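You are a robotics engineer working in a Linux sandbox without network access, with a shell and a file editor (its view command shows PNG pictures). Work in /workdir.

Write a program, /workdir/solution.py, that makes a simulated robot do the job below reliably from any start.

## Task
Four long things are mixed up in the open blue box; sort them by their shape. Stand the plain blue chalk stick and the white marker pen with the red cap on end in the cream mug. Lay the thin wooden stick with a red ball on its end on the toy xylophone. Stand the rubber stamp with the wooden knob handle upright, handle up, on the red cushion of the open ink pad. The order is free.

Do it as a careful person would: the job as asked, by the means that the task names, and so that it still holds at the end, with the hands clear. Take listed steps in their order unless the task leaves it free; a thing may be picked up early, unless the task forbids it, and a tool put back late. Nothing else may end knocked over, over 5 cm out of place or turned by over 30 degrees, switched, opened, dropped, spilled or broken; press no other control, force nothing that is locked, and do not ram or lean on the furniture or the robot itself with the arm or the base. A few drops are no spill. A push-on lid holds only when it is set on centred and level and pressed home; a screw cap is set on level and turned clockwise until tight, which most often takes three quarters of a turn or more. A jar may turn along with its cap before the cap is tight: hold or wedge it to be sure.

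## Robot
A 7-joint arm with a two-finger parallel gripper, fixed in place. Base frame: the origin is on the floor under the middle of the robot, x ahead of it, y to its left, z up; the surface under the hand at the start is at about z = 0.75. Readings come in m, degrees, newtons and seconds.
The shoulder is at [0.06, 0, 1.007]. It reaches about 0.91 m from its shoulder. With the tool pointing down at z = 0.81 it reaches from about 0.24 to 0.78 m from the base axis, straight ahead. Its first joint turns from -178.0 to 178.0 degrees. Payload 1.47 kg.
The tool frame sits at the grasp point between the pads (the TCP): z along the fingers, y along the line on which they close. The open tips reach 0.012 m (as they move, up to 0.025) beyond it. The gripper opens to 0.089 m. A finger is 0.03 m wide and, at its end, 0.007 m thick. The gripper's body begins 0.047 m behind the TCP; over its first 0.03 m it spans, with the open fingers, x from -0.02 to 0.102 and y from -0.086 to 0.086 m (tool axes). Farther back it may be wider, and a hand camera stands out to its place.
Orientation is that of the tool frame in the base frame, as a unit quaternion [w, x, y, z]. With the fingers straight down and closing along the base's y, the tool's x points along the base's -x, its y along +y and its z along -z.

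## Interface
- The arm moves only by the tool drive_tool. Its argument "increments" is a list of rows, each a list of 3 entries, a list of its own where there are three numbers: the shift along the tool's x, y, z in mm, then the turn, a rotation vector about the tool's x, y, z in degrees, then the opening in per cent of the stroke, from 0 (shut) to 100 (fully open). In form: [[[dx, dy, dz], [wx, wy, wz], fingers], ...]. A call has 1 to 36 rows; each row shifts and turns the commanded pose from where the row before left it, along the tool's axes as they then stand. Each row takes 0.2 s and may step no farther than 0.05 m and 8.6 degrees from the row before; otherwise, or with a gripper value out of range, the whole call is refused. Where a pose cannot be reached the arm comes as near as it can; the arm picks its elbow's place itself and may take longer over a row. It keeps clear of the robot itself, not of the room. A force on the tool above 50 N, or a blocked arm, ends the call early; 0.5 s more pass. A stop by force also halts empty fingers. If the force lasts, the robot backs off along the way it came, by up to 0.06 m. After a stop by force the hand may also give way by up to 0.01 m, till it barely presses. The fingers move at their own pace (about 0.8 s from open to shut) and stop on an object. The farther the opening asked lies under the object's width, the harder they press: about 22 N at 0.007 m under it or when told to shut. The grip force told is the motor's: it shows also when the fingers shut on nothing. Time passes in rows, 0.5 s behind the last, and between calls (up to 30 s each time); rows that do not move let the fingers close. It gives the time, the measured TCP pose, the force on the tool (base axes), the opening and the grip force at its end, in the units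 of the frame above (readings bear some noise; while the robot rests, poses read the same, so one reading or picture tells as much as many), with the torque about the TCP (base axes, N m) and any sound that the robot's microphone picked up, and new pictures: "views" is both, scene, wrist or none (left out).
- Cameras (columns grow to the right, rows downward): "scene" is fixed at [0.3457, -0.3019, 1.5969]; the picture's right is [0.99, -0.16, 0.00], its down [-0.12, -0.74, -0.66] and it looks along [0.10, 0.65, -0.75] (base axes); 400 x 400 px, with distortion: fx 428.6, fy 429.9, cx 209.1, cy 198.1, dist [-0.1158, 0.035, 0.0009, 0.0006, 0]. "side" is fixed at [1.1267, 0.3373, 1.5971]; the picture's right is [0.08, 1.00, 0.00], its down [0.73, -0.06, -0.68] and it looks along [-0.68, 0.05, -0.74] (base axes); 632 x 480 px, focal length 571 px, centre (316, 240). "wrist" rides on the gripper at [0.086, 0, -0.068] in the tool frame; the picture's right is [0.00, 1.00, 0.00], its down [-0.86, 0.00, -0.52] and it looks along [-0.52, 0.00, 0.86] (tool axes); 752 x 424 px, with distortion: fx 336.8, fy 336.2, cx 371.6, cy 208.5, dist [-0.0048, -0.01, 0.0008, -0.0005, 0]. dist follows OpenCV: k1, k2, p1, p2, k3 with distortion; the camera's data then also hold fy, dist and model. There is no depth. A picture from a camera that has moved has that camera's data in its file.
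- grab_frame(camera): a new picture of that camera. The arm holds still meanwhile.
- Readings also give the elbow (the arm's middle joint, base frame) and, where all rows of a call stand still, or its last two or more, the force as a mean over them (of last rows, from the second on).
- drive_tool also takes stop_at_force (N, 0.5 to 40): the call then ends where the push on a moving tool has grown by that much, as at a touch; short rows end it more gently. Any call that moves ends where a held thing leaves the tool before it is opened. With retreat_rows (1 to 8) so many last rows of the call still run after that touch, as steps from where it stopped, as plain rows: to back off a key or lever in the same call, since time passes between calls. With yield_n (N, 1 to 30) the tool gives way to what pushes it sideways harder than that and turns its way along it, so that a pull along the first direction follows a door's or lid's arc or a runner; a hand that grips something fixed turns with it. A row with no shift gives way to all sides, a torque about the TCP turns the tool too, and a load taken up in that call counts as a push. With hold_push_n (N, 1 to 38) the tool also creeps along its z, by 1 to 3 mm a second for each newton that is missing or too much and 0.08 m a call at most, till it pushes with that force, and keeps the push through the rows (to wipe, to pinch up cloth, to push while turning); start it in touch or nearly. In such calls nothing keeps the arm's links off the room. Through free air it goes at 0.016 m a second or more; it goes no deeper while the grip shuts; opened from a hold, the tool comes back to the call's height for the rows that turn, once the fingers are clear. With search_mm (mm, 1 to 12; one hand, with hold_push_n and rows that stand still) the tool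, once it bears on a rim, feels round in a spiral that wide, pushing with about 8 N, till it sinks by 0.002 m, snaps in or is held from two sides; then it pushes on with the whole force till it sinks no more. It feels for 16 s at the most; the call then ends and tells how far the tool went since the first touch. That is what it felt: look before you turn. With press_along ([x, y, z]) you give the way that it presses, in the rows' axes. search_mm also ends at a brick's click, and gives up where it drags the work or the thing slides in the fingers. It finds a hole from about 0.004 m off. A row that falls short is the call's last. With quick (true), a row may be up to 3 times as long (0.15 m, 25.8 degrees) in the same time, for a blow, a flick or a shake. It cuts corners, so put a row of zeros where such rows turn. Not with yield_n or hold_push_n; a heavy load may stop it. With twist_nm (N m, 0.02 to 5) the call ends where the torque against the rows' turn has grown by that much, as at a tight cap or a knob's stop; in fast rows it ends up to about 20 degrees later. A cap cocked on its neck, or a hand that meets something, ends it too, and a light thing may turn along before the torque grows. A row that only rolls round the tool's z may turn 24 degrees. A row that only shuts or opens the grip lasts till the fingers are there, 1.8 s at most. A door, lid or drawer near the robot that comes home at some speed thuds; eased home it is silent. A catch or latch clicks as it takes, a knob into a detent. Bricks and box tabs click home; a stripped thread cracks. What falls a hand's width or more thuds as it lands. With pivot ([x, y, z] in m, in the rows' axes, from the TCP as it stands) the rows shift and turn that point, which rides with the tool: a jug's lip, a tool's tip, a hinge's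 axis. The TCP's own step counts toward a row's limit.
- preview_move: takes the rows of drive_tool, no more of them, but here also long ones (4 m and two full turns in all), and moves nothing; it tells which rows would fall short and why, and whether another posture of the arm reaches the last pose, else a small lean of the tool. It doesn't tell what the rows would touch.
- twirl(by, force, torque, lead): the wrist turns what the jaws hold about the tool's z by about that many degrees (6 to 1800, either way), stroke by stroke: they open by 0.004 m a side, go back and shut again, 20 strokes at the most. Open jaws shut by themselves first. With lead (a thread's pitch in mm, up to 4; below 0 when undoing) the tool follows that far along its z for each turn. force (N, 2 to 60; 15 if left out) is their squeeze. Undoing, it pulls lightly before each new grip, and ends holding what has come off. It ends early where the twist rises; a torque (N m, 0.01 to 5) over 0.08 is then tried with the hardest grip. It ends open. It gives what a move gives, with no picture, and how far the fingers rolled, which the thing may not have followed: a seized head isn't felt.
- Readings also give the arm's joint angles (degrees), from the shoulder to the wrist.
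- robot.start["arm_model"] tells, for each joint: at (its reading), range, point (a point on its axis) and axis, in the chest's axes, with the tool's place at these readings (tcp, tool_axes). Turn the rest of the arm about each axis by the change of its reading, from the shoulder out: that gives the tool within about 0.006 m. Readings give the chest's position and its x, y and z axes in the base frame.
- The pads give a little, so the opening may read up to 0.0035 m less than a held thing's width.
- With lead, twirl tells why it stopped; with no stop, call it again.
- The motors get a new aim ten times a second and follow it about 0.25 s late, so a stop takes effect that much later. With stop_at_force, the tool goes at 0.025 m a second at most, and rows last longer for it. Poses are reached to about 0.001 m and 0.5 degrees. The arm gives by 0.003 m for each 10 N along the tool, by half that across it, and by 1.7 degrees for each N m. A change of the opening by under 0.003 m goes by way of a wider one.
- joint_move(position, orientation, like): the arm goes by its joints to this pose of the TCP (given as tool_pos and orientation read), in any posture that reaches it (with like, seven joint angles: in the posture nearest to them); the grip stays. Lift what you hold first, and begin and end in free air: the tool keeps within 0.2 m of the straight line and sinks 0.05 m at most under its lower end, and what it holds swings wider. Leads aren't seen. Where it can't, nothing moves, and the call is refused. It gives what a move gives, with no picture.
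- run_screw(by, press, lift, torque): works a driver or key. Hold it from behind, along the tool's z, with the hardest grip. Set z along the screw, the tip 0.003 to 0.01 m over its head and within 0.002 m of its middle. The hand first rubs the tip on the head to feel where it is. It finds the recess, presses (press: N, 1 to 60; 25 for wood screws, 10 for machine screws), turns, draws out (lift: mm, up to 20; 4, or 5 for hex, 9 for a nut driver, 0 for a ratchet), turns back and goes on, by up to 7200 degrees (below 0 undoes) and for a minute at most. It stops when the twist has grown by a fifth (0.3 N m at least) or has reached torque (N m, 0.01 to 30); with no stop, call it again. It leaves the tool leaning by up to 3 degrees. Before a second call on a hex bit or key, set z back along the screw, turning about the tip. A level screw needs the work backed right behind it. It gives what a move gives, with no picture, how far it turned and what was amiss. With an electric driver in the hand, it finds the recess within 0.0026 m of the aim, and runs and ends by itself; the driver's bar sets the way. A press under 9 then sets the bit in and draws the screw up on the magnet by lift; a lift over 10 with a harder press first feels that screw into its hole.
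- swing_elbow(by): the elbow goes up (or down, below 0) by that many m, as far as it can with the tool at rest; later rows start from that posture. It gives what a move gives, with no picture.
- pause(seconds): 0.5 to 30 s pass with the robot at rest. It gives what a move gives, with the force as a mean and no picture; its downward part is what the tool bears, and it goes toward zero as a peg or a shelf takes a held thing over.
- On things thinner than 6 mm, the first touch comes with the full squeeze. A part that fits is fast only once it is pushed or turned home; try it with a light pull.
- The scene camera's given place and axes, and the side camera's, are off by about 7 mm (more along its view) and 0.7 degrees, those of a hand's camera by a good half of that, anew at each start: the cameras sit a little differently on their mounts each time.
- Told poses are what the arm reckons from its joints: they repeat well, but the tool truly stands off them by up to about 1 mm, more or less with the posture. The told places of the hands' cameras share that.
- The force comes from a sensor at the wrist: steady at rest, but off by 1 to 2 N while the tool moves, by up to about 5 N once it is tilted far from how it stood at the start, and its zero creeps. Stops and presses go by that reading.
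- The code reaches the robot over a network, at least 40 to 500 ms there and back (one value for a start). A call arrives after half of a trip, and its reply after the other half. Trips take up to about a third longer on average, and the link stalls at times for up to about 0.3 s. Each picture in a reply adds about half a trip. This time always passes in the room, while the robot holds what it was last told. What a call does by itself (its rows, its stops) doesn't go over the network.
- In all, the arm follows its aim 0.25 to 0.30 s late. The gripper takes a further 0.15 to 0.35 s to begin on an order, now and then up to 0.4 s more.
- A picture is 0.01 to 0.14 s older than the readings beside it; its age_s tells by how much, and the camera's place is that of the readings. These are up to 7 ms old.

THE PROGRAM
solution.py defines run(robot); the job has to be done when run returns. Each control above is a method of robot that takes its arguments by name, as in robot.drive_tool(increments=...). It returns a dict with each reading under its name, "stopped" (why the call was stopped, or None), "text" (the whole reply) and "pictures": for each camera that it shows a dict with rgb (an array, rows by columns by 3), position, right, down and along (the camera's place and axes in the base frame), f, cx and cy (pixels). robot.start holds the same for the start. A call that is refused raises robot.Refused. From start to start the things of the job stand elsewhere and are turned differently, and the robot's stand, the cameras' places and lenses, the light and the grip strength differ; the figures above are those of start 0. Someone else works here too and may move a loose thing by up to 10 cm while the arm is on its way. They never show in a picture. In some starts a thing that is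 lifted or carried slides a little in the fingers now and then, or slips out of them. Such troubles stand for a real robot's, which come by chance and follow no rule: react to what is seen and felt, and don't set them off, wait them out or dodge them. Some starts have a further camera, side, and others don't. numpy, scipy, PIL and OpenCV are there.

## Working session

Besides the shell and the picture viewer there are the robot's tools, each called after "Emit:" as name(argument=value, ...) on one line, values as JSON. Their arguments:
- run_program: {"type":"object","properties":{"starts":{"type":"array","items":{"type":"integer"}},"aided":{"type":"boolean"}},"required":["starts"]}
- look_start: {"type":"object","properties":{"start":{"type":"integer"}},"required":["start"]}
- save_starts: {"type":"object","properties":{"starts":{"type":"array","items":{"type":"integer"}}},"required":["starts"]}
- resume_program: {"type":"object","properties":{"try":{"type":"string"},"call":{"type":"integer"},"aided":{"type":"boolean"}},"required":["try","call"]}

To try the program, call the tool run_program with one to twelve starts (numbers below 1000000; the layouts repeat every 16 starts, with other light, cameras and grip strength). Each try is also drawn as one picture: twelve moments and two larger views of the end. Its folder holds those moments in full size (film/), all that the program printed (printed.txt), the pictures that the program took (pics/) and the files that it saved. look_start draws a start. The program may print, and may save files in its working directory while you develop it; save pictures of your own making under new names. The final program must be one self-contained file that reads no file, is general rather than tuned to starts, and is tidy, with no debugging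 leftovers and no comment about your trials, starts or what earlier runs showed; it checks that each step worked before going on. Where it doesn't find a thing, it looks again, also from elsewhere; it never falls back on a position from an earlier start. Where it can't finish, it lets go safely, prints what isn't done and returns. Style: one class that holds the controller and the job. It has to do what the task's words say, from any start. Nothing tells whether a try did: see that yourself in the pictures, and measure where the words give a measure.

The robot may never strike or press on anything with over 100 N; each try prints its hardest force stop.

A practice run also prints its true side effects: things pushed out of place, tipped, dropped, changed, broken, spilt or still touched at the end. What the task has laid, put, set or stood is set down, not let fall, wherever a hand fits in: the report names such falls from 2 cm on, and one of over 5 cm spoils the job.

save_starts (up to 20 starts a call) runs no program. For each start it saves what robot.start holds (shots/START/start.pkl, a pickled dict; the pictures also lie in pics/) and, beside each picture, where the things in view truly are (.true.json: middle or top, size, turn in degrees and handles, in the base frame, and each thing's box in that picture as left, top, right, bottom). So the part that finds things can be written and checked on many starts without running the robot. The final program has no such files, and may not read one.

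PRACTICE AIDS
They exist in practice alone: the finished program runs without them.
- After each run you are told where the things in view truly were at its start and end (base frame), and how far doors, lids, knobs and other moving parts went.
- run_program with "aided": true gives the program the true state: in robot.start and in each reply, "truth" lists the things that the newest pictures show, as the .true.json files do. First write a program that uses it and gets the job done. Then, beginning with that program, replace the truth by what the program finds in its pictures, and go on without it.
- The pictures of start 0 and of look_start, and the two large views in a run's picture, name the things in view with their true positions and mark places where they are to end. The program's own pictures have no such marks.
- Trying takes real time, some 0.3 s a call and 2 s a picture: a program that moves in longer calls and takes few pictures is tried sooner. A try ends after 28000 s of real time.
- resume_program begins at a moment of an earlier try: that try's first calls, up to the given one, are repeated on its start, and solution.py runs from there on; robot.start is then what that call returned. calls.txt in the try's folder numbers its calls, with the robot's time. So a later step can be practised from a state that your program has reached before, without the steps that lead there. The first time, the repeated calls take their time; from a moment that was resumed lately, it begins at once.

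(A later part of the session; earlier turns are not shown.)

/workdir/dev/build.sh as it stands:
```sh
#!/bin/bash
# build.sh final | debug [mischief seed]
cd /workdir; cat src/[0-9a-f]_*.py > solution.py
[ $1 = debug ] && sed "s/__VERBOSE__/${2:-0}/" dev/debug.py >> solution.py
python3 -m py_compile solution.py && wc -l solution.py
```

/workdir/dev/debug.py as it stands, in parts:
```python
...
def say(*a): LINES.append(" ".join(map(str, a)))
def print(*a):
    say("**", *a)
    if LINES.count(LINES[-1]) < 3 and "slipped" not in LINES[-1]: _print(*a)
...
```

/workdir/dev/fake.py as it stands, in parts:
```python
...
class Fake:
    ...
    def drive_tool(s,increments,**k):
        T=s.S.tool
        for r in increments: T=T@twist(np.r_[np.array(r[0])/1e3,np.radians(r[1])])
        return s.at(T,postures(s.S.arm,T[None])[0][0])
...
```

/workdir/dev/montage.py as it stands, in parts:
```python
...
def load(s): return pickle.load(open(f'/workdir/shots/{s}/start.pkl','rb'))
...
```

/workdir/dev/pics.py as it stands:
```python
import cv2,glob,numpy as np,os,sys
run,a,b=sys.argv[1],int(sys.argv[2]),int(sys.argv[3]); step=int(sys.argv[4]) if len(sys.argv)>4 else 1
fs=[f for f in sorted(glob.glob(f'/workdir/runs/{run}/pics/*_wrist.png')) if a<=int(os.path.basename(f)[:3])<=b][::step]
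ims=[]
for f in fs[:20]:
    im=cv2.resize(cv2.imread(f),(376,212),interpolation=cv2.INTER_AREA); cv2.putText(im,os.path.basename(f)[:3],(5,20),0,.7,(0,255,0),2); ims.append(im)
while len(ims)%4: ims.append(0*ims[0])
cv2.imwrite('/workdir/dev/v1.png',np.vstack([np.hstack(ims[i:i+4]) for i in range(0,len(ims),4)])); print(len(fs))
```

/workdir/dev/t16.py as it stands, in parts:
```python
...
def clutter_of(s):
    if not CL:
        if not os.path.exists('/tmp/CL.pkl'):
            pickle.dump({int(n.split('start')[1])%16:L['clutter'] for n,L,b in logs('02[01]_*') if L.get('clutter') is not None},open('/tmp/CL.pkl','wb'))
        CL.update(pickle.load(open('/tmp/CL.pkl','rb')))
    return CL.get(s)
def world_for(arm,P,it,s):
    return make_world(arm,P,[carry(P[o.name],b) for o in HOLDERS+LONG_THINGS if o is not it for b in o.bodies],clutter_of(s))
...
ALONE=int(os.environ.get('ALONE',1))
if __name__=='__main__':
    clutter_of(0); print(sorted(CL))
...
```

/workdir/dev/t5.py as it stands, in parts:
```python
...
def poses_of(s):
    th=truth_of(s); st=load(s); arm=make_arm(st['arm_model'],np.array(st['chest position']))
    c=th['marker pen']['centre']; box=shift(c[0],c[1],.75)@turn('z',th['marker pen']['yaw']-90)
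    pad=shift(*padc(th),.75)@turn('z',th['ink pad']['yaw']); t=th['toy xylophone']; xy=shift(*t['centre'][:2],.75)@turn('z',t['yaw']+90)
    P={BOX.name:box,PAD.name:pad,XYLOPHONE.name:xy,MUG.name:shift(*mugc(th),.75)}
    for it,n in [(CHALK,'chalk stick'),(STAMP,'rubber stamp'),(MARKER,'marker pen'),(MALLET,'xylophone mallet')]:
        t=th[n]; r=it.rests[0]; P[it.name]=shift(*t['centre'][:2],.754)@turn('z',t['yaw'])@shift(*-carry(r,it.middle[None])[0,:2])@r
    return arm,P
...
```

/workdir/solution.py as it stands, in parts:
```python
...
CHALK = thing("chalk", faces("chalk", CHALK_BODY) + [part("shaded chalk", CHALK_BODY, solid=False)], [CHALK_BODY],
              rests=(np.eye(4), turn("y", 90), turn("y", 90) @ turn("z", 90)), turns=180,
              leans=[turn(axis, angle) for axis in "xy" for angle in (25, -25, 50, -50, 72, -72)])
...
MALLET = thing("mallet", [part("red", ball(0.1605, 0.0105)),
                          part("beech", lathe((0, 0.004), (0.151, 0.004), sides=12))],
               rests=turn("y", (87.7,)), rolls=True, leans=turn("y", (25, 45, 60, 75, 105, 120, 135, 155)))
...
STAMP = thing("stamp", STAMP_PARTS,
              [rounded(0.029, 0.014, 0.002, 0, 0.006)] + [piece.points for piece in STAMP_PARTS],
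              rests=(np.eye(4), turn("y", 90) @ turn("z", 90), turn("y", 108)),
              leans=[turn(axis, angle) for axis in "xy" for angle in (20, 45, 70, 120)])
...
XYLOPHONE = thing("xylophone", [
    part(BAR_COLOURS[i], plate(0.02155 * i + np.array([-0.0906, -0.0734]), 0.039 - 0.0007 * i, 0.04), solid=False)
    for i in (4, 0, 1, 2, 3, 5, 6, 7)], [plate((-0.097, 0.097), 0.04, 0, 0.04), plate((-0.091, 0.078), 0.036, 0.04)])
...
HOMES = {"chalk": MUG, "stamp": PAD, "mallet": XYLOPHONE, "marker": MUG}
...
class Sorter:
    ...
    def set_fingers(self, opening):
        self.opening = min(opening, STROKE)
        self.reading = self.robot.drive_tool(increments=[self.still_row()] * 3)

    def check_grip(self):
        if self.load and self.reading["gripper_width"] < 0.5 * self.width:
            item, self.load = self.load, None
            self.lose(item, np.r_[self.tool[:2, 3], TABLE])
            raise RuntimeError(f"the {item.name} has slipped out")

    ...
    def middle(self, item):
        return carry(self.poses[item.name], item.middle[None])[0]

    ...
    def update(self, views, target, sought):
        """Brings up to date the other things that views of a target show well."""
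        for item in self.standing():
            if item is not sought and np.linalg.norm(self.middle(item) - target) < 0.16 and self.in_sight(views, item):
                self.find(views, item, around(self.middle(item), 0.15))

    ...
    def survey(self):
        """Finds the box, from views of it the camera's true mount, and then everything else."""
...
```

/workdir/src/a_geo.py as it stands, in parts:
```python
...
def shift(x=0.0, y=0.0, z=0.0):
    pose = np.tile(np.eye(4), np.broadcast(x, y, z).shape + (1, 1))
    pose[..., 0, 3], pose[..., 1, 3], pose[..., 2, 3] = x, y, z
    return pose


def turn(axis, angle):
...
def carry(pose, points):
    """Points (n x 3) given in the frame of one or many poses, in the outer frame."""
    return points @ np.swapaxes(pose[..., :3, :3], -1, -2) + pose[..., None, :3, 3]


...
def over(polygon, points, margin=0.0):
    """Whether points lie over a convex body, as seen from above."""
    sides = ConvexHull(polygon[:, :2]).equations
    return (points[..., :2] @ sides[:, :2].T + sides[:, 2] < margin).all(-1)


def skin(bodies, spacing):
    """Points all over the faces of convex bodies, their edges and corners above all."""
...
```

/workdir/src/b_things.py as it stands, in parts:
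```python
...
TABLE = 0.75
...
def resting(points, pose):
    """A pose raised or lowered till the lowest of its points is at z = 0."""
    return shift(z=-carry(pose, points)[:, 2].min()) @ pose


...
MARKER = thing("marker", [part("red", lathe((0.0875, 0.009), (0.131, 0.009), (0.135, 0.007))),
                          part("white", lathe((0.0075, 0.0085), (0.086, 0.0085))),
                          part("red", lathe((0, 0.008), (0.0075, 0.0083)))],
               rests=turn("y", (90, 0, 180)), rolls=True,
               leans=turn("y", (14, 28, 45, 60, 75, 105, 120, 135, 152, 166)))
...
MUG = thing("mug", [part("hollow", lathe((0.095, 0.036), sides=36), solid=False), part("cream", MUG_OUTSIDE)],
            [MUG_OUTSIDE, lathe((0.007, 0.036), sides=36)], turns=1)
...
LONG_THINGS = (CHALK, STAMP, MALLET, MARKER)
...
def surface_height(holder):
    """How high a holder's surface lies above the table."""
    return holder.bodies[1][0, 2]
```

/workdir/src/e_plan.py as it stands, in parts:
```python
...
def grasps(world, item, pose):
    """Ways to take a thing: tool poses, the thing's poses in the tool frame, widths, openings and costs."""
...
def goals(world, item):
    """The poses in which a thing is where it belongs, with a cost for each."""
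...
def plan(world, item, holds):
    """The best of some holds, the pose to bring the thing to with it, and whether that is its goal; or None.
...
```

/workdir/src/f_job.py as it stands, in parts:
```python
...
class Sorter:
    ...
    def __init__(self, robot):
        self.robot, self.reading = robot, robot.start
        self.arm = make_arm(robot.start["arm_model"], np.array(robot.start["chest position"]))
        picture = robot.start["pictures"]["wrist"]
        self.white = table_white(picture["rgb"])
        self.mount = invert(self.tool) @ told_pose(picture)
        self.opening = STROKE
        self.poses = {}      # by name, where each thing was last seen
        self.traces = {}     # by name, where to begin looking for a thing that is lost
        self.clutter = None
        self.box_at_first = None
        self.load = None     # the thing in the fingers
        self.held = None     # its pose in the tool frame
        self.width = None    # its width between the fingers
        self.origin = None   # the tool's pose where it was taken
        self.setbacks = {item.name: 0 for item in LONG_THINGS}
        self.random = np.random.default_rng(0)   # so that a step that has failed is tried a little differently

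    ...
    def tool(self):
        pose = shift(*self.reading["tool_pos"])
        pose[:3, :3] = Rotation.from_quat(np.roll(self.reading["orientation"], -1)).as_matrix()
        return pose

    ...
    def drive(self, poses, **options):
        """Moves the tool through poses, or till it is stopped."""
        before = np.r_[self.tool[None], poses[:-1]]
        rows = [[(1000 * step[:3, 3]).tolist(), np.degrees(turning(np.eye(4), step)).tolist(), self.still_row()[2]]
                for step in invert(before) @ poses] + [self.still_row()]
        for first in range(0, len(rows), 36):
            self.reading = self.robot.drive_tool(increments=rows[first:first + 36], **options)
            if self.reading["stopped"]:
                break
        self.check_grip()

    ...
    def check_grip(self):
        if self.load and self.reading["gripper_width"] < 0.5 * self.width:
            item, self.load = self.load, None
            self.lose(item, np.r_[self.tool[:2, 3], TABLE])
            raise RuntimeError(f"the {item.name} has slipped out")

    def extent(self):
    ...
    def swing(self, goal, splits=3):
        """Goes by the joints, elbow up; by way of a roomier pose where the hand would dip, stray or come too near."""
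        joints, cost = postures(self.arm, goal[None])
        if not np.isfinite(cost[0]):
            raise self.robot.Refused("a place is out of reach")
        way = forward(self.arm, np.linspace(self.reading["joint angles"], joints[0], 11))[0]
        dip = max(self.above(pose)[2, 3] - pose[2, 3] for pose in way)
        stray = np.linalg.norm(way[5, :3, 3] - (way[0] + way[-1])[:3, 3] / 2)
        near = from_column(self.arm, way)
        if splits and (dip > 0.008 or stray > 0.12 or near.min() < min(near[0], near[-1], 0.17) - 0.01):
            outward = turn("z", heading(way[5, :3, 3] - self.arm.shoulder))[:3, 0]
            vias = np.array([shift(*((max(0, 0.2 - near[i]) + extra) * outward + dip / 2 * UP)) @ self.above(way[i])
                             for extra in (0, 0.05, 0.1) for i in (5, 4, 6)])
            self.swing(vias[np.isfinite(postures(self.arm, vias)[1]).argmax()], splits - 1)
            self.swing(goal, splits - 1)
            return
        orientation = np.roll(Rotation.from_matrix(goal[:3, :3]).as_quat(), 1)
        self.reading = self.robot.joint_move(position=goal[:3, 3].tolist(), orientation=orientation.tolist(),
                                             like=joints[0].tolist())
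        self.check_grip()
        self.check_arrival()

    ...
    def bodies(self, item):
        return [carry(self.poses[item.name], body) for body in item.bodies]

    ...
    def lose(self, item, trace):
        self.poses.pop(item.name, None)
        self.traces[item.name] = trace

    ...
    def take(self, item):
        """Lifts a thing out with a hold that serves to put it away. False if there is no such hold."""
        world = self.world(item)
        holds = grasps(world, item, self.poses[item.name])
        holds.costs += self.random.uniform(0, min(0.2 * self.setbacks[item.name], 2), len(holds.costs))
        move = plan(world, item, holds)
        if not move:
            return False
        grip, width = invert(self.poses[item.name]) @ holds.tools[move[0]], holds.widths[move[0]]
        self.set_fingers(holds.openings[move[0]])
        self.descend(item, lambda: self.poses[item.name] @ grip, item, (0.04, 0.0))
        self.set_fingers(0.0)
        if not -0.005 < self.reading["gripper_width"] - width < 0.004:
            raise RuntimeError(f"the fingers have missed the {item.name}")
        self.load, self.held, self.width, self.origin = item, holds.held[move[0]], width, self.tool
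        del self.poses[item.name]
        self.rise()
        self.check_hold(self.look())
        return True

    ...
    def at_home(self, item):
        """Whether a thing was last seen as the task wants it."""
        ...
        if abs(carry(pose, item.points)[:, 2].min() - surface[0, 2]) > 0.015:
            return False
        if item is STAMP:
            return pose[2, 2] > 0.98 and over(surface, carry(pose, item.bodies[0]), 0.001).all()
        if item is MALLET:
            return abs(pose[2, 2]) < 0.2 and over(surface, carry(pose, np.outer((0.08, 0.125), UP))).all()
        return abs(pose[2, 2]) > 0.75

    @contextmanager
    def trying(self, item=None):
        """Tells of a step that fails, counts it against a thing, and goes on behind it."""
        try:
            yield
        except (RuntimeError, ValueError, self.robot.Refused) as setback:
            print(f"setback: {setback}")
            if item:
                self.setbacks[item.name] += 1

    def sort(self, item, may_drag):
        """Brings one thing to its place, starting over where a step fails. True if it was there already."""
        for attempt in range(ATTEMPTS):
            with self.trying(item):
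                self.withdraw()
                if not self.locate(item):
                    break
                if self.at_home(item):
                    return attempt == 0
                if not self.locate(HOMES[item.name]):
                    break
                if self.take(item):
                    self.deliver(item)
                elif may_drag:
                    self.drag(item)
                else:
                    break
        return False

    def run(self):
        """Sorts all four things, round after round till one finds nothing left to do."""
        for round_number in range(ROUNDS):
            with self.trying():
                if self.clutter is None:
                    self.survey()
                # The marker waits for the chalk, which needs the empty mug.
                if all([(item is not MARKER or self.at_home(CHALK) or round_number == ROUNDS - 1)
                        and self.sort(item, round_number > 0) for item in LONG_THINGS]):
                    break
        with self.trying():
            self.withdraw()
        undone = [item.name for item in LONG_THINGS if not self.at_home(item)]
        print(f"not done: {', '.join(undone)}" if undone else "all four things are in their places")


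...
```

View /workdir/dev/v1.png

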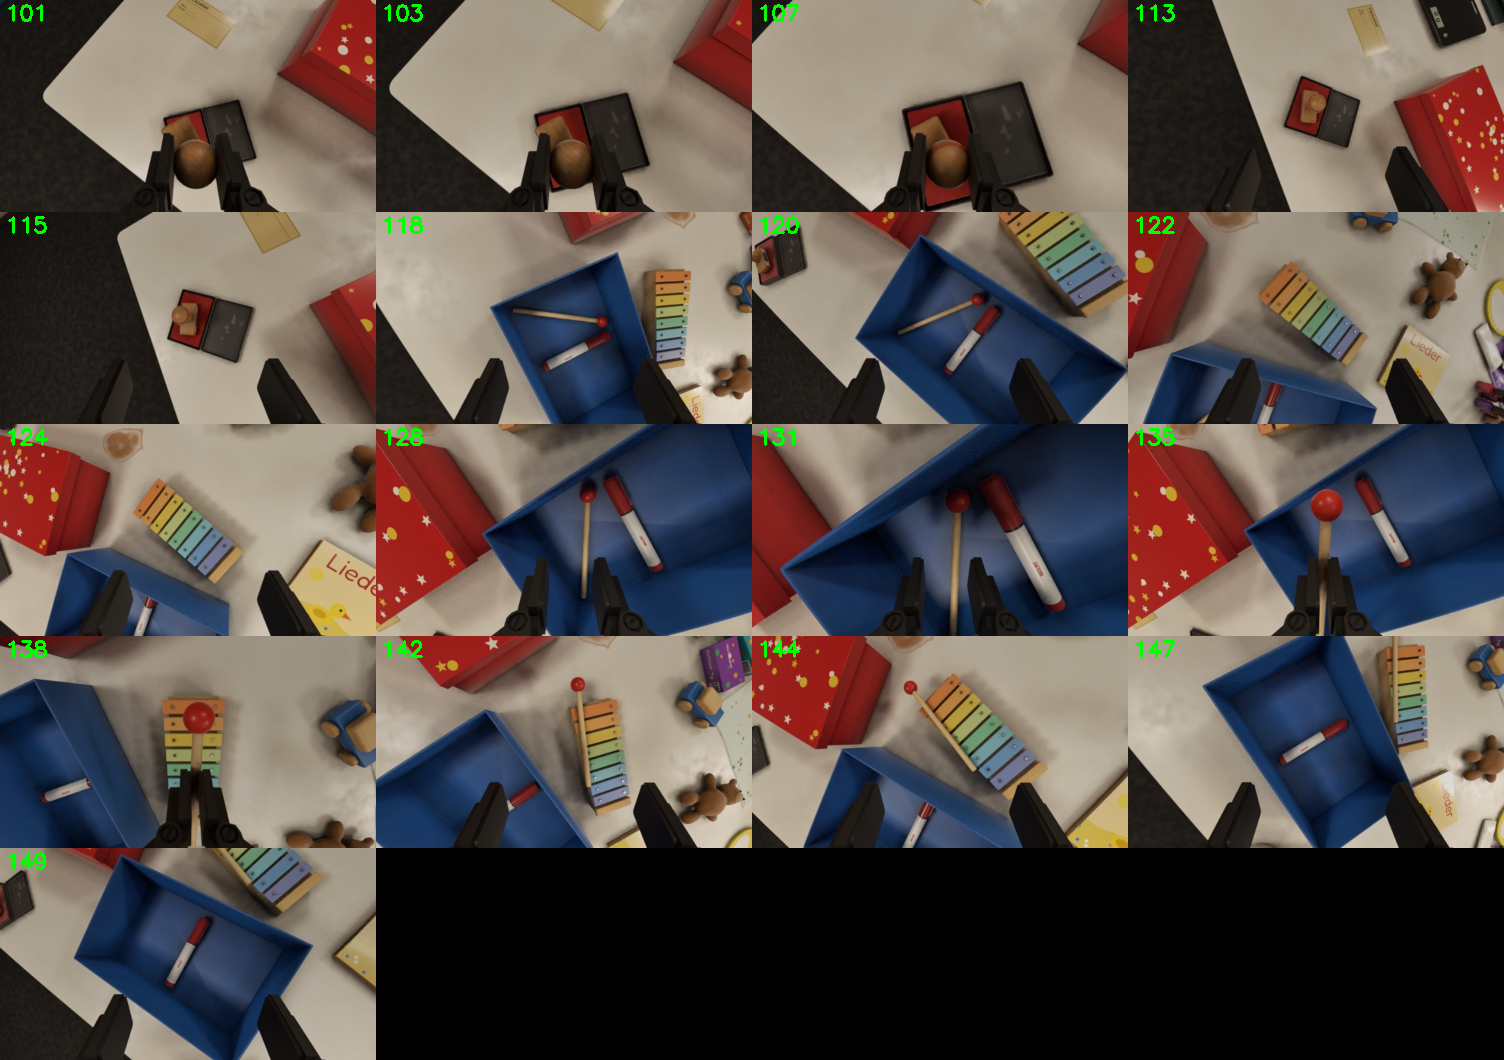

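```bash
cd /workdir && python3 - <<'P'
f='/workdir/src/f_job.py'; s=open(f).read()
def rep(a,b):
    global s
    assert s.count(a)==1,a; s=s.replace(a,b)
rep("""        self.setbacks = {item.name: 0 for item in LONG_THINGS}
""","""        self.fallen = set()  # the names of things that have slipped out and not been taken since
        self.setbacks = {item.name: 0 for item in LONG_THINGS}
""")
rep("""            self.lose(item, np.r_[self.tool[:2, 3], TABLE])
""","""            self.lose(item, np.r_[self.tool[:2, 3], TABLE])
            self.fallen.add(item.name)
""")
rep("""        del self.poses[item.name]
""","""        del self.poses[item.name]
        self.fallen.discard(item.name)
""")
rep("""    @contextmanager
    def trying""",'''    def done(self, item):
        """Whether a thing is at home and was set down there; one that fell there has to be taken anew."""
        return self.at_home(item) and item.name not in self.fallen

    @contextmanager
    def trying''')
rep("""                if self.at_home(item):
                    return attempt == 0
""","""                if self.done(item):
                    return attempt == 0
""")
rep("""                elif may_drag:
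""","""                elif may_drag and not self.at_home(item):
""")
rep("""if not self.at_home(item)]
        print""","""if not self.done(item)]
        print""")
open(f,'w').write(s)
P
python3 dev/pics.py 027_start208 165 400 4; cp dev/v1.png dev/v.png; python3 dev/pics.py 027_start214 165 400 4; cat dev/sc_wall.py
```

```text
20
20
def scenario(s):
    for item in (MARKER,):
        s.withdraw(); s.locate(item); box = s.poses[BOX.name]; x = carry(invert(box), s.middle(item)[None])[0, 0]
        a = box @ shift(x + 0.035, 0, 0.008) @ turn("x", 180) @ shift(z=-fingertip(0.0)); b = box @ shift(-0.1335 + GAP + 0.009 + 0.015, 0, 0.008) @ turn("x", 180) @ shift(z=-fingertip(0.0))
        s.set_fingers(0.0); s.travel(a); s.move(between(s.tool, a, 0.005)); s.move(between(a, b, 0.002)); s.withdraw(); s.locate(item)
        say("** x: pushed to", carry(invert(box), s.middle(item)[None])[0], "call", s.robot.n)
        s.sort(item, True); s.sort(item, True)
    s.run = lambda: None
GAP = 0.012
```

View /workdir/dev/v.png

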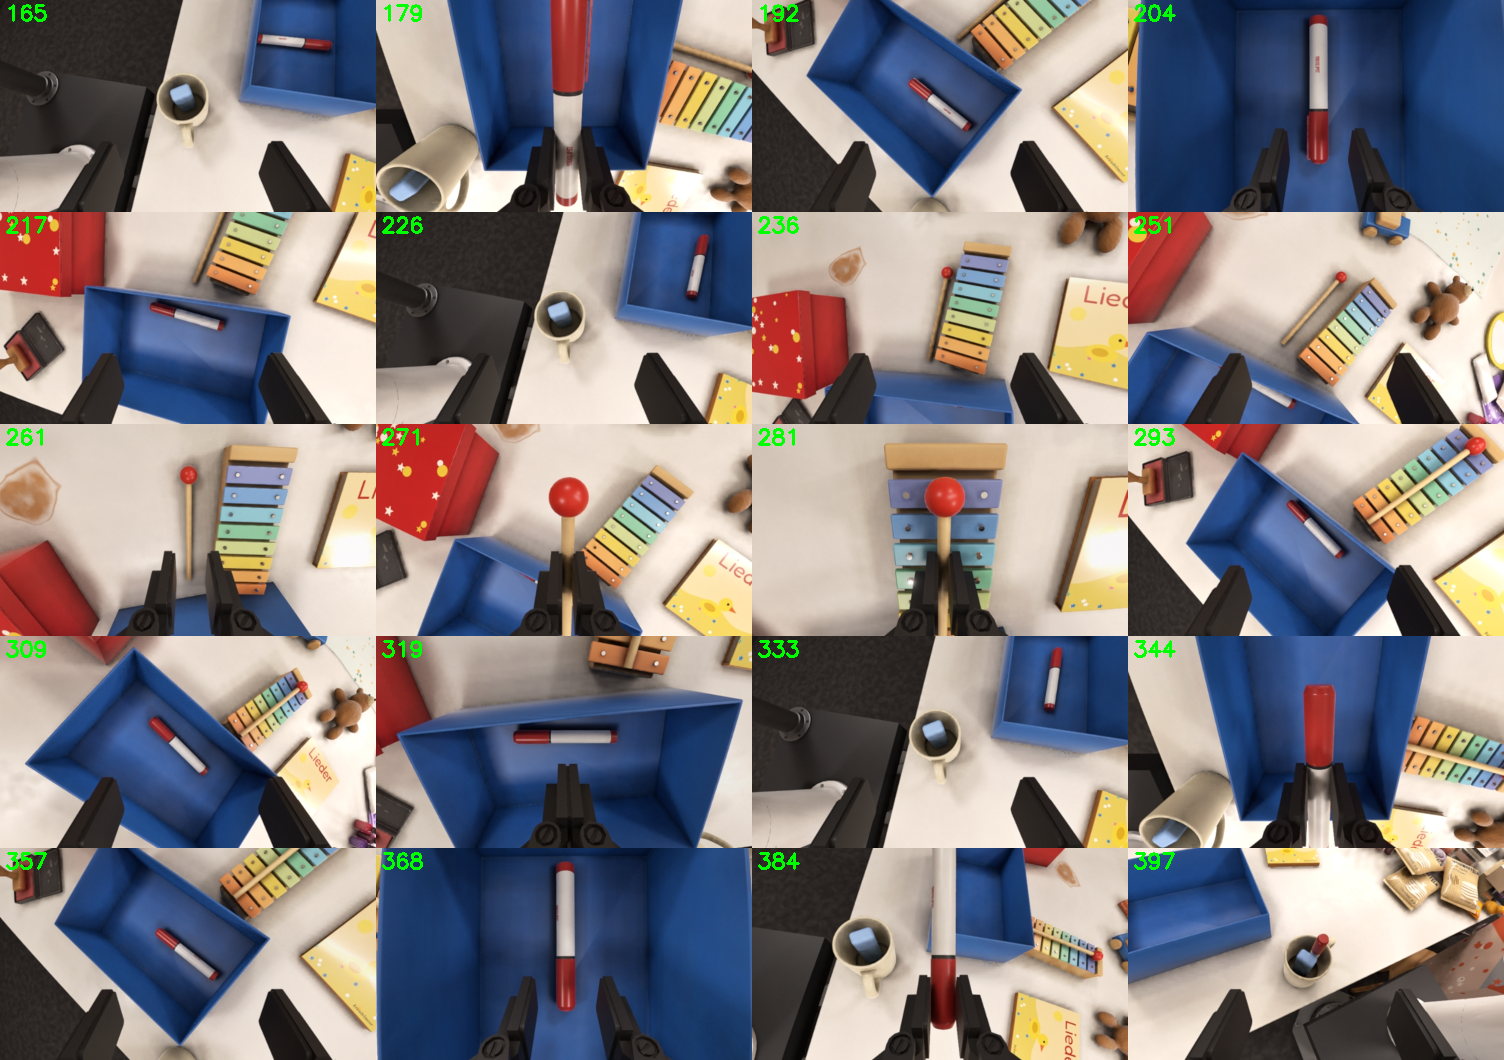

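View /workdir/dev/v1.png

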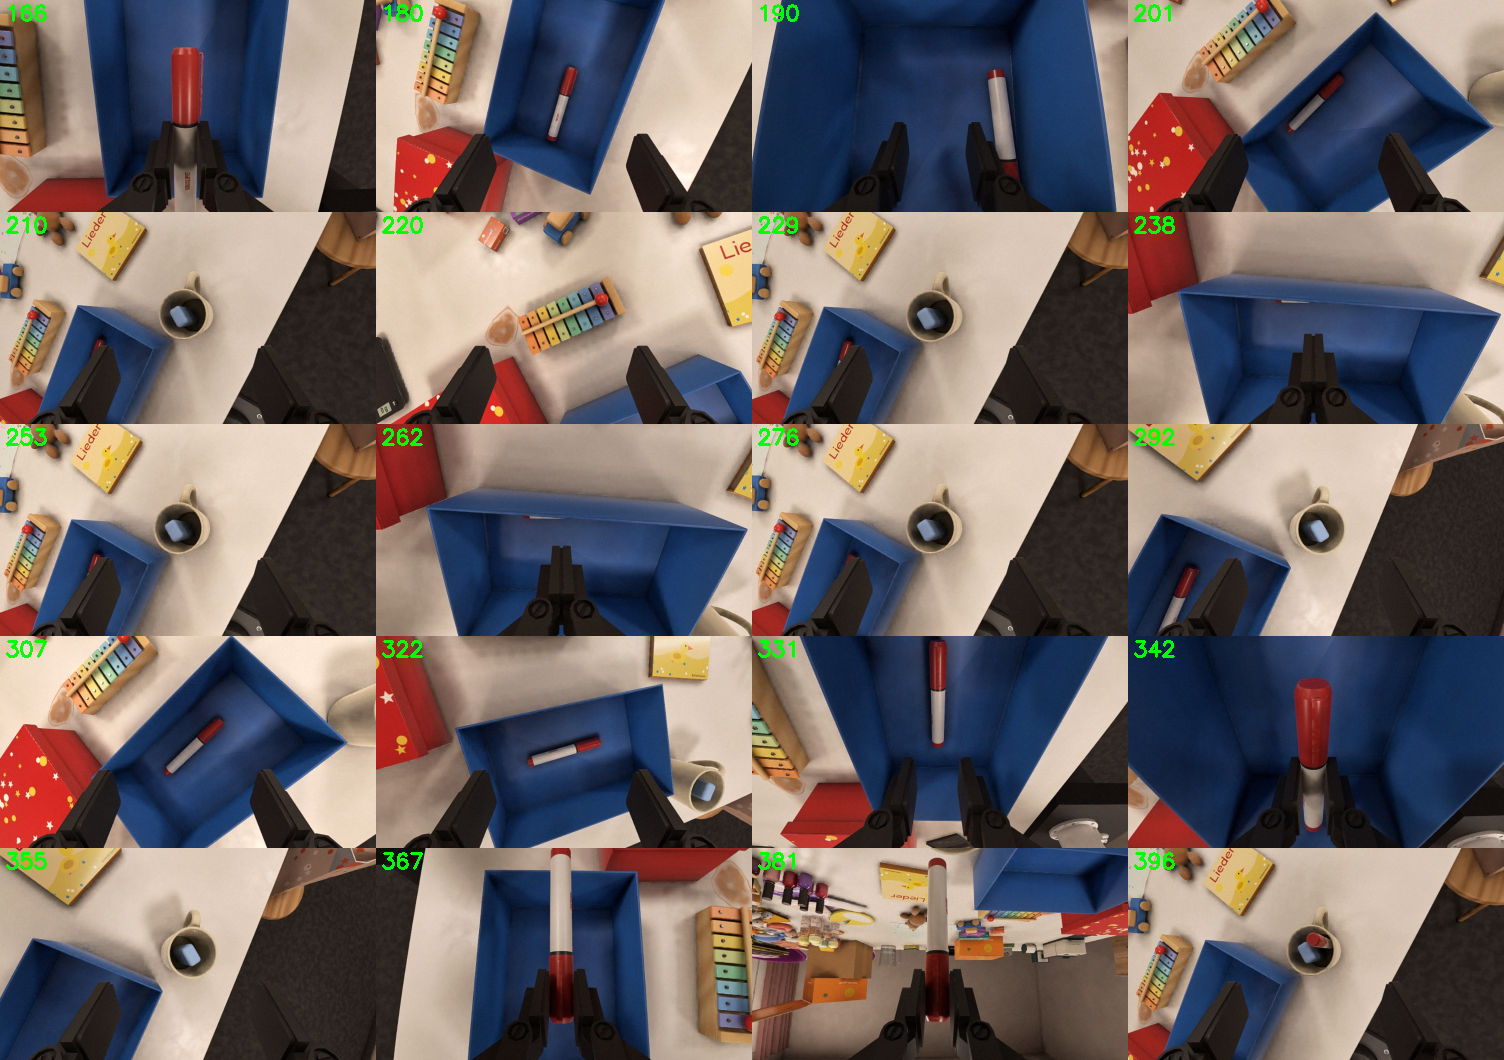

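Emit:
save_starts(starts=[211])

```text
shots/211: start.pkl, pics/000_scene.true.json, pics/000_wrist.true.json, pics/000_side.true.json
```

```bash
cd /workdir && python3 dev/pics.py 027_start208 128 182; sed -n '108,160p' runs/027_start208/calls.txt | sed 's/drive_tool/d/;s/joint_move/j/' | tr '\n' ';'
```

```text
20
108 233.2 s d;109 236.2 s d;110 241.8 s d;111 242.8 s d;112 244.8 s d;113 247.2 s d;114 249.6 s d;115 251.1 s j;116 252.1 s d;117 254.5 s j;118 255.5 s d;119 258.4 s j;120 260.2 s d;121 261.9 s j;122 262.9 s d;123 265.2 s j;124 266.1 s d;125 267.9 s j;126 268.9 s d;127 271.5 s j;128 272.5 s d;129 274.4 s j;130 275.4 s d;131 278.4 s j;132 280.9 s j;133 281.9 s d;134 287.6 s j;135 288.6 s d;136 291.9 s d;137 296.2 s j;138 297.2 s d;139 301.8 s d;140 302.8 s d;141 306.3 s d;142 308.3 s d;143 311.5 s d;144 312.4 s d;145 316.1 s j;146 318.2 s j;147 319.2 s d;148 324.0 s d;149 325.0 s d;150 328.5 s d;151 334.7 s d;152 335.6 s d;153 337.8 s d;154 340.8 s d;155 343.0 s d;156 344.6 s j;157 345.6 s d;158 347.5 s j;159 348.5 s d;160 351.5 s j;
```

View /workdir/dev/v1.png

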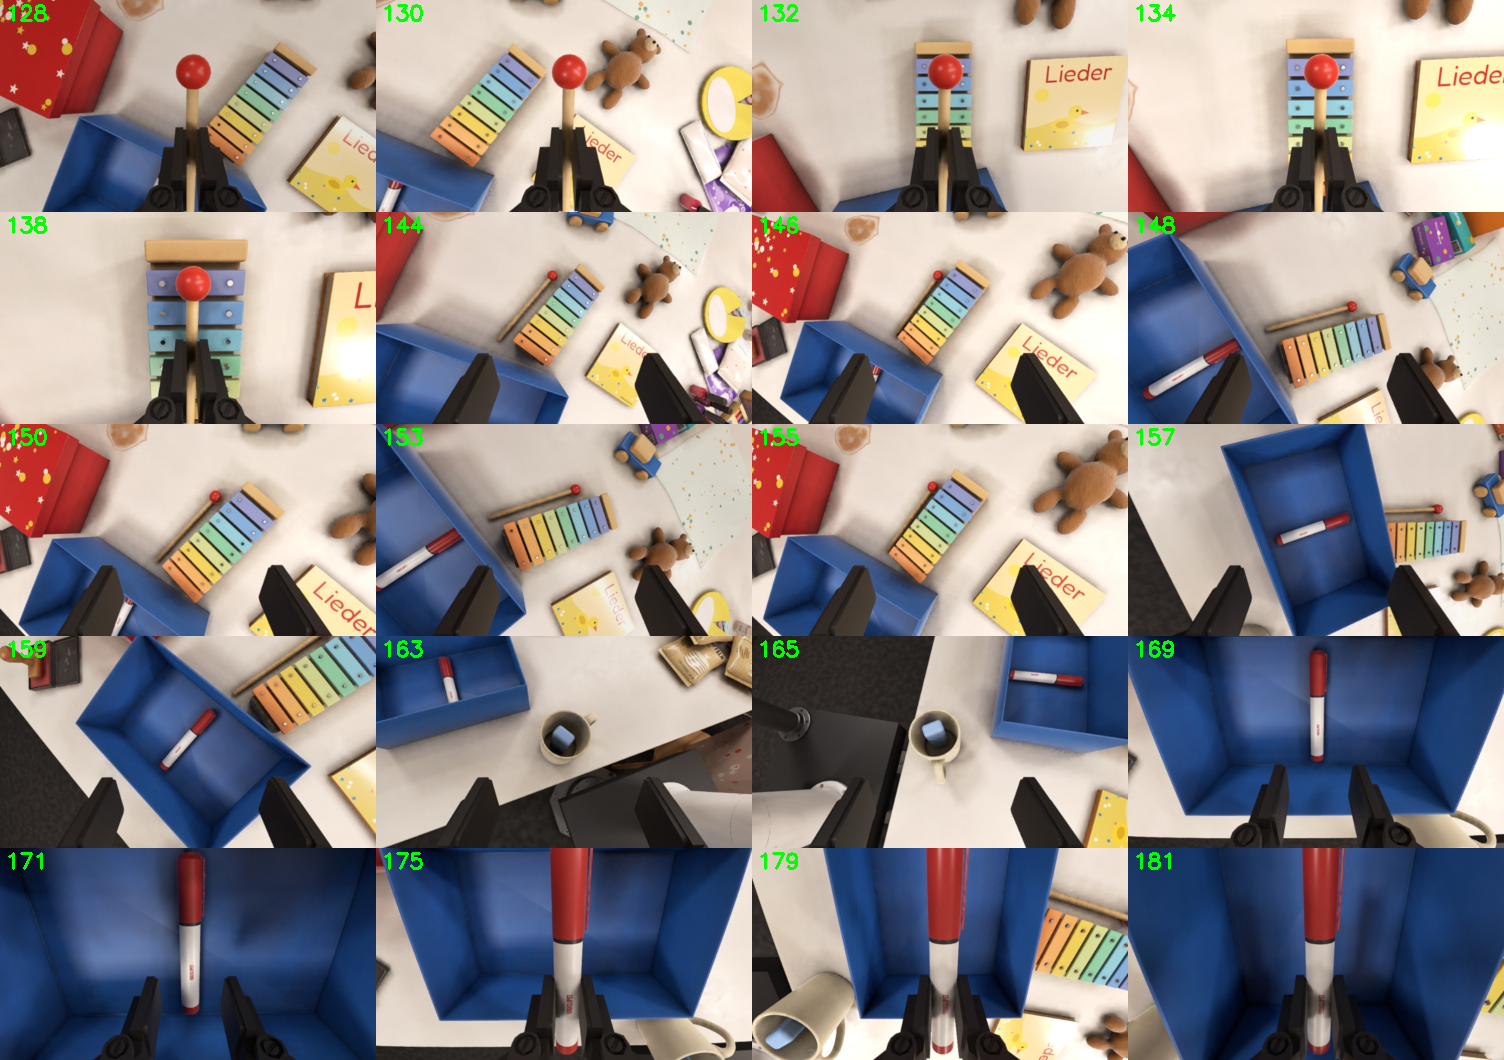

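```bash
cd /workdir && dev/build.sh debug 0 && python3 - <<'P'
import pickle
st=pickle.load(open('/workdir/shots/211/start.pkl','rb'))
open('/workdir/solution.py','a').write(f'''
_run = run
ARM = {st["arm_model"]!r}
def scenario(s):
    s.survey(); s.fallen.add("mallet"); s.lose(MALLET, s.middle(XYLOPHONE))
    for it in (CHALK, STAMP): s.lose(it, s.middle(HOMES[it.name]))
def run(robot):
    now = robot.drive_tool(increments=[[[0,0,0],[0,0,0],100]]*3, views="both")
    robot.start.update(now); robot.start["arm_model"] = ARM; robot.start["chest position"] = {list(st["chest position"])!r}
    _run(robot)
''')
P
python3 -m py_compile solution.py; tail -12 solution.py | cut -c1-200
```

```text
1647 solution.py
    pickle.dump(dict(log=LOG, clutter=s.clutter, start={k: v for k, v in s.robot.start.items() if k != "pictures"}), open("log.pkl", "wb"))
    open("log.txt", "w").write("\n".join(LINES) + "\n")

_run = run
ARM = {'at': [-33.9, -10.94, -6.52, 101.8, -1.27, 89.09, 139.74], 'range': [[-175.0, 175.0], [-116.0, 118.0], [-175.0, 175.0], [-3.0, 181.0], [-175.0, 175.0], [-95.0, 178.0], [-175.0, 175.0]], 'point'
def scenario(s):
    s.survey(); s.fallen.add("mallet"); s.lose(MALLET, s.middle(XYLOPHONE))
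    for it in (CHALK, STAMP): s.lose(it, s.middle(HOMES[it.name]))
def run(robot):
    now = robot.drive_tool(increments=[[[0,0,0],[0,0,0],100]]*3, views="both")
    robot.start.update(now); robot.start["arm_model"] = ARM; robot.start["chest position"] = [0.0, -0.0, 1.007]
    _run(robot)
```

Emit:
resume_program(try="027_start211", call=113, aided=true)

```text
start 211: the program ran to its end; ended at 247 s after 19 calls; force stops 0; side effects: mallet was dropped, not set down; picture: runs/029_start211/film.png
truly, at the start (base frame, m): chalk stick middle [0.537, -0.219, 0.802], turned -135.0 degrees; rubber stamp middle [0.484, -0.18, 0.793], turned -135.0 degrees; ink pad top [0.825, 0.325, 0.764], turned -175.0 degrees; marker pen middle [0.566, -0.141, 0.763], turned -45.0 degrees; xylophone mallet middle [0.617, -0.091, 0.765], turned -77.0 degrees; toy xylophone middle [0.683, -0.287, 0.771], turned 115.0 degrees; mug middle [0.328, -0.114, 0.797], turned -56.0 degrees; gift box middle [0.566, -0.141, 0.798], turned -135.0 degrees; song book middle [0.482, -0.453, 0.756], turned -147.0 degrees
truly, at the end (base frame, m): chalk stick middle [0.315, -0.106, 0.805], turned -102.0 degrees; rubber stamp middle [0.822, 0.327, 0.803], turned 18.0 degrees; ink pad top [0.825, 0.325, 0.764], turned -175.0 degrees; marker pen middle [0.566, -0.141, 0.763], turned -45.0 degrees; xylophone mallet middle [0.716, -0.236, 0.793], turned 17.0 degrees; toy xylophone middle [0.683, -0.287, 0.771], turned 115.0 degrees; gift box middle [0.566, -0.141, 0.798], turned -135.0 degrees; mug middle [0.328, -0.115, 0.797], turned -55.0 degrees; song book middle [0.482, -0.453, 0.756], turned -147.0 degrees
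truly, parts that move: rear wheels turns from 0 (shut) to 360 (open) degrees: -0 at the start, -0 to -0 on the way, -0 at the end; front wheels turns from 0 (shut) to 360 (open) degrees: -0 at the start, -0 to -0 on the way, -0 at the end; kitchen scale tare button slides from 0 (shut) to 2 (open) mm: -0 at the start, -0 to -0 on the way, -0 at the end
Traceback (most recent call last):
  File "solution.py", line 1642, in run
    try: scenario(s); s.run()
         ~~~~~~~~^^^
  File "solution.py", line 1653, in scenario
    for it in (CHALK, STAMP): s.lose(it, s.middle(HOMES[it.name]))
                                         ~~~~~~~~^^^^^^^^^^^^^^^^
  File "solution.py", line 1186, in middle
    return carry(self.poses[item.name], item.middle[None])[0]
                 ~~~~~~~~~~^^^^^^^^^^^
KeyError: 'ink pad'

end t 246.6 calls 18 pics 9 cpu 7
```

```bash
cd /workdir && sed -i 's/    for it in (CHALK, STAMP): s.lose(it, s.middle(HOMES\[it.name\]))/    for it in (CHALK, STAMP): s.locate(HOMES[it.name]); s.lose(it, s.middle(HOMES[it.name]))/' solution.py && python3 -m py_compile solution.py && tail -7 solution.py | cut -c1-150
```

```text
def scenario(s):
    s.survey(); s.fallen.add("mallet"); s.lose(MALLET, s.middle(XYLOPHONE))
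    for it in (CHALK, STAMP): s.locate(HOMES[it.name]); s.lose(it, s.middle(HOMES[it.name]))
def run(robot):
    now = robot.drive_tool(increments=[[[0,0,0],[0,0,0],100]]*3, views="both")
    robot.start.update(now); robot.start["arm_model"] = ARM; robot.start["chest position"] = [0.0, -0.0, 1.007]
    _run(robot)
```

Emit:
resume_program(try="027_start211", call=113, aided=true)

```text
start 211: the program ran to its end; ended at 597 s after 194 calls; force stops 0; side effects: none; picture: runs/030_start211/film.png
truly, at the start (base frame, m): chalk stick middle [0.537, -0.219, 0.802], turned -135.0 degrees; rubber stamp middle [0.484, -0.18, 0.793], turned -135.0 degrees; ink pad top [0.825, 0.325, 0.764], turned -175.0 degrees; marker pen middle [0.566, -0.141, 0.763], turned -45.0 degrees; xylophone mallet middle [0.617, -0.091, 0.765], turned -77.0 degrees; toy xylophone middle [0.683, -0.287, 0.771], turned 115.0 degrees; mug middle [0.328, -0.114, 0.797], turned -56.0 degrees; gift box middle [0.566, -0.141, 0.798], turned -135.0 degrees; song book middle [0.482, -0.453, 0.756], turned -147.0 degrees
truly, at the end (base frame, m): chalk stick middle [0.315, -0.106, 0.805], turned -102.0 degrees; rubber stamp middle [0.822, 0.327, 0.803], turned 18.0 degrees; ink pad top [0.825, 0.325, 0.764], turned -175.0 degrees; marker pen middle [0.321, -0.08, 0.824], turned -146.0 degrees; xylophone mallet middle [0.688, -0.282, 0.796], turned 24.0 degrees; toy xylophone middle [0.683, -0.287, 0.771], turned 115.0 degrees; mug middle [0.328, -0.115, 0.797], turned -55.0 degrees; gift box middle [0.566, -0.141, 0.798], turned -135.0 degrees; song book middle [0.482, -0.453, 0.756], turned -147.0 degrees
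truly, parts that move: rear wheels turns from 0 (shut) to 360 (open) degrees: -0 at the start, -0 to -0 on the way, -0 at the end; front wheels turns from 0 (shut) to 360 (open) degrees: -0 at the start, -0 to -0 on the way, -0 at the end; kitchen scale tare button slides from 0 (shut) to 2 (open) mm: -0 at the start, -0 to -0 on the way, -0 at the end
all four things are in their places
end t 596.9 calls 193 pics 79 cpu 31
```

```bash
cd /workdir && dev/build.sh final && cd dev && cat > t24.py <<'P'
# things that have fallen onto their goals: can they be taken anew
from t16 import *
def one(arg):
    k,name=arg; clutter_of(0); s=k%16; rng=np.random.default_rng(k); arm,P=poses_of(s); it=ITEMS[name]
    for o in LONG_THINGS[:LONG_THINGS.index(it)]:
        w=world_for(arm,P,o,s); G,c=goals(w,o); P[o.name]=G[c.argmin()]
    w=world_for(arm,P,it,s); home=HOMES[name]; S=P[home.name]@shift(z=surface_height(home)); pts=skin(it.bodies,.003); lean=0
    if home is MUG:
        upright=rng.random()<.4 and it is CHALK
        while 1:
            lean=0 if upright else rng.uniform(5,32)
            T=shift(*rng.uniform(-.03,.03,2))@resting(it.points,turn('z',rng.uniform(0,360))@turn('y',lean)@turn('z',rng.choice([0,90]))); Q=carry(T,pts); low=Q[Q[:,2]<.088]; r=np.hypot(low[:,0],low[:,1])
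            if r.max()>.036 or (not upright and r[low[:,2]>.07].max()<.0345): continue
            if it is MARKER and over(carry(P['chalk'],CHALK.bodies[0]),carry(S,low)).any(): continue
            break
    else: T=shift(*rng.uniform(-.008,.008,2))@turn('z',rng.uniform(-15,15))@(it.rests[0] if it is STAMP else shift(-.085)@it.rests[0])
    P[name]=S@T; way=''
    for n in range(4):
        H=grasps(w,it,P[name]); r=plan(w,it,H)
        if r is None: return name,way+('N' if len(H.costs) else 'n'),lean
        P[name]=r[1]
        if r[2]: return name,way+'G',lean
        way+='s'
    return name,way,lean
if __name__=='__main__':
    R=Pool(2).map(one,[(k,n) for k in range(int(sys.argv[1])) for n in sys.argv[2:]],1)
    for n in sys.argv[2:]:
        for up in (1,0): print(n,'upright' if up else 'leaning',dict(collections.Counter(r[1] for r in R if r[0]==n and (r[2]==0)==up)))
    print([(r[0][0],round(r[2]),r[1]) for r in R if r[1][-1]!='G'][:40])
P
time OMP_NUM_THREADS=1 timeout 570 python3 t24.py 48 chalk marker stamp mallet
```

```text
1529 solution.py
chalk upright {'n': 14, 'G': 3}
chalk leaning {'n': 31}
marker upright {}
marker leaning {'G': 45, 'n': 3}
stamp upright {'G': 48}
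stamp leaning {}
mallet upright {'G': 48}
mallet leaning {}
[('c', 28, 'n'), ('c', 8, 'n'), ('c', 0, 'n'), ('c', 12, 'n'), ('c', 23, 'n'), ('c', 25, 'n'), ('m', 26, 'n'), ('c', 15, 'n'), ('c', 0, 'n'), ('c', 10, 'n'), ('c', 30, 'n'), ('c', 0, 'n'), ('c', 0, 'n'), ('c', 16, 'n'), ('c', 5, 'n'), ('c', 27, 'n'), ('m', 24, 'n'), ('c', 16, 'n'), ('c', 5, 'n'), ('c', 0, 'n'), ('c', 9, 'n'), ('c', 0, 'n'), ('c', 26, 'n'), ('c', 0, 'n'), ('c', 14, 'n'), ('c', 0, 'n'), ('m', 18, 'n'), ('c', 0, 'n'), ('c', 23, 'n'), ('c', 21, 'n'), ('c', 10, 'n'), ('c', 0, 'n'), ('c', 31, 'n'), ('c', 0, 'n'), ('c', 22, 'n'), ('c', 0, 'n'), ('c', 0, 'n'), ('c', 21, 'n'), ('c', 6, 'n'), ('c', 26, 'n')]
real	0m47.454s
user	1m29.039s
sys	0m3.154s
```

```bash
cd /workdir && cat > dev/sc_goal.py <<'P'
def scenario(s):
    real = s.descend; k = int(1e4 * sum(s.robot.start["tool_pos"])); DROP = ("marker", "stamp") if k % 4 else ("chalk", "mallet")
    def descend(item, aim, watched, heights):
        if s.load and watched and item.name in DROP and item.name not in s.dropped:
            s.dropped.add(item.name); real(item, aim, watched, heights[:1])
            say(f"** x: DROP {item.name} call {s.robot.n}"); s.set_fingers(s.width + 0.006); s.set_fingers(0.0); s.check_grip()
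        real(item, aim, watched, heights)
    s.descend = descend
P
dev/build.sh debug 0 && cat dev/sc_goal.py >> solution.py && python3 -m py_compile solution.py; python3 - <<'P'
import pickle
print({s:int(1e4*sum(pickle.load(open(f'/workdir/shots/{s}/start.pkl','rb'))['tool_pos']))%4 for s in range(43,60)})
P
```

```text
1647 solution.py
{43: 3, 44: 2, 45: 1, 46: 0, 47: 0, 48: 0, 49: 2, 50: 3, 51: 3, 52: 2, 53: 3, 54: 3, 55: 3, 56: 1, 57: 0, 58: 1, 59: 0}
```

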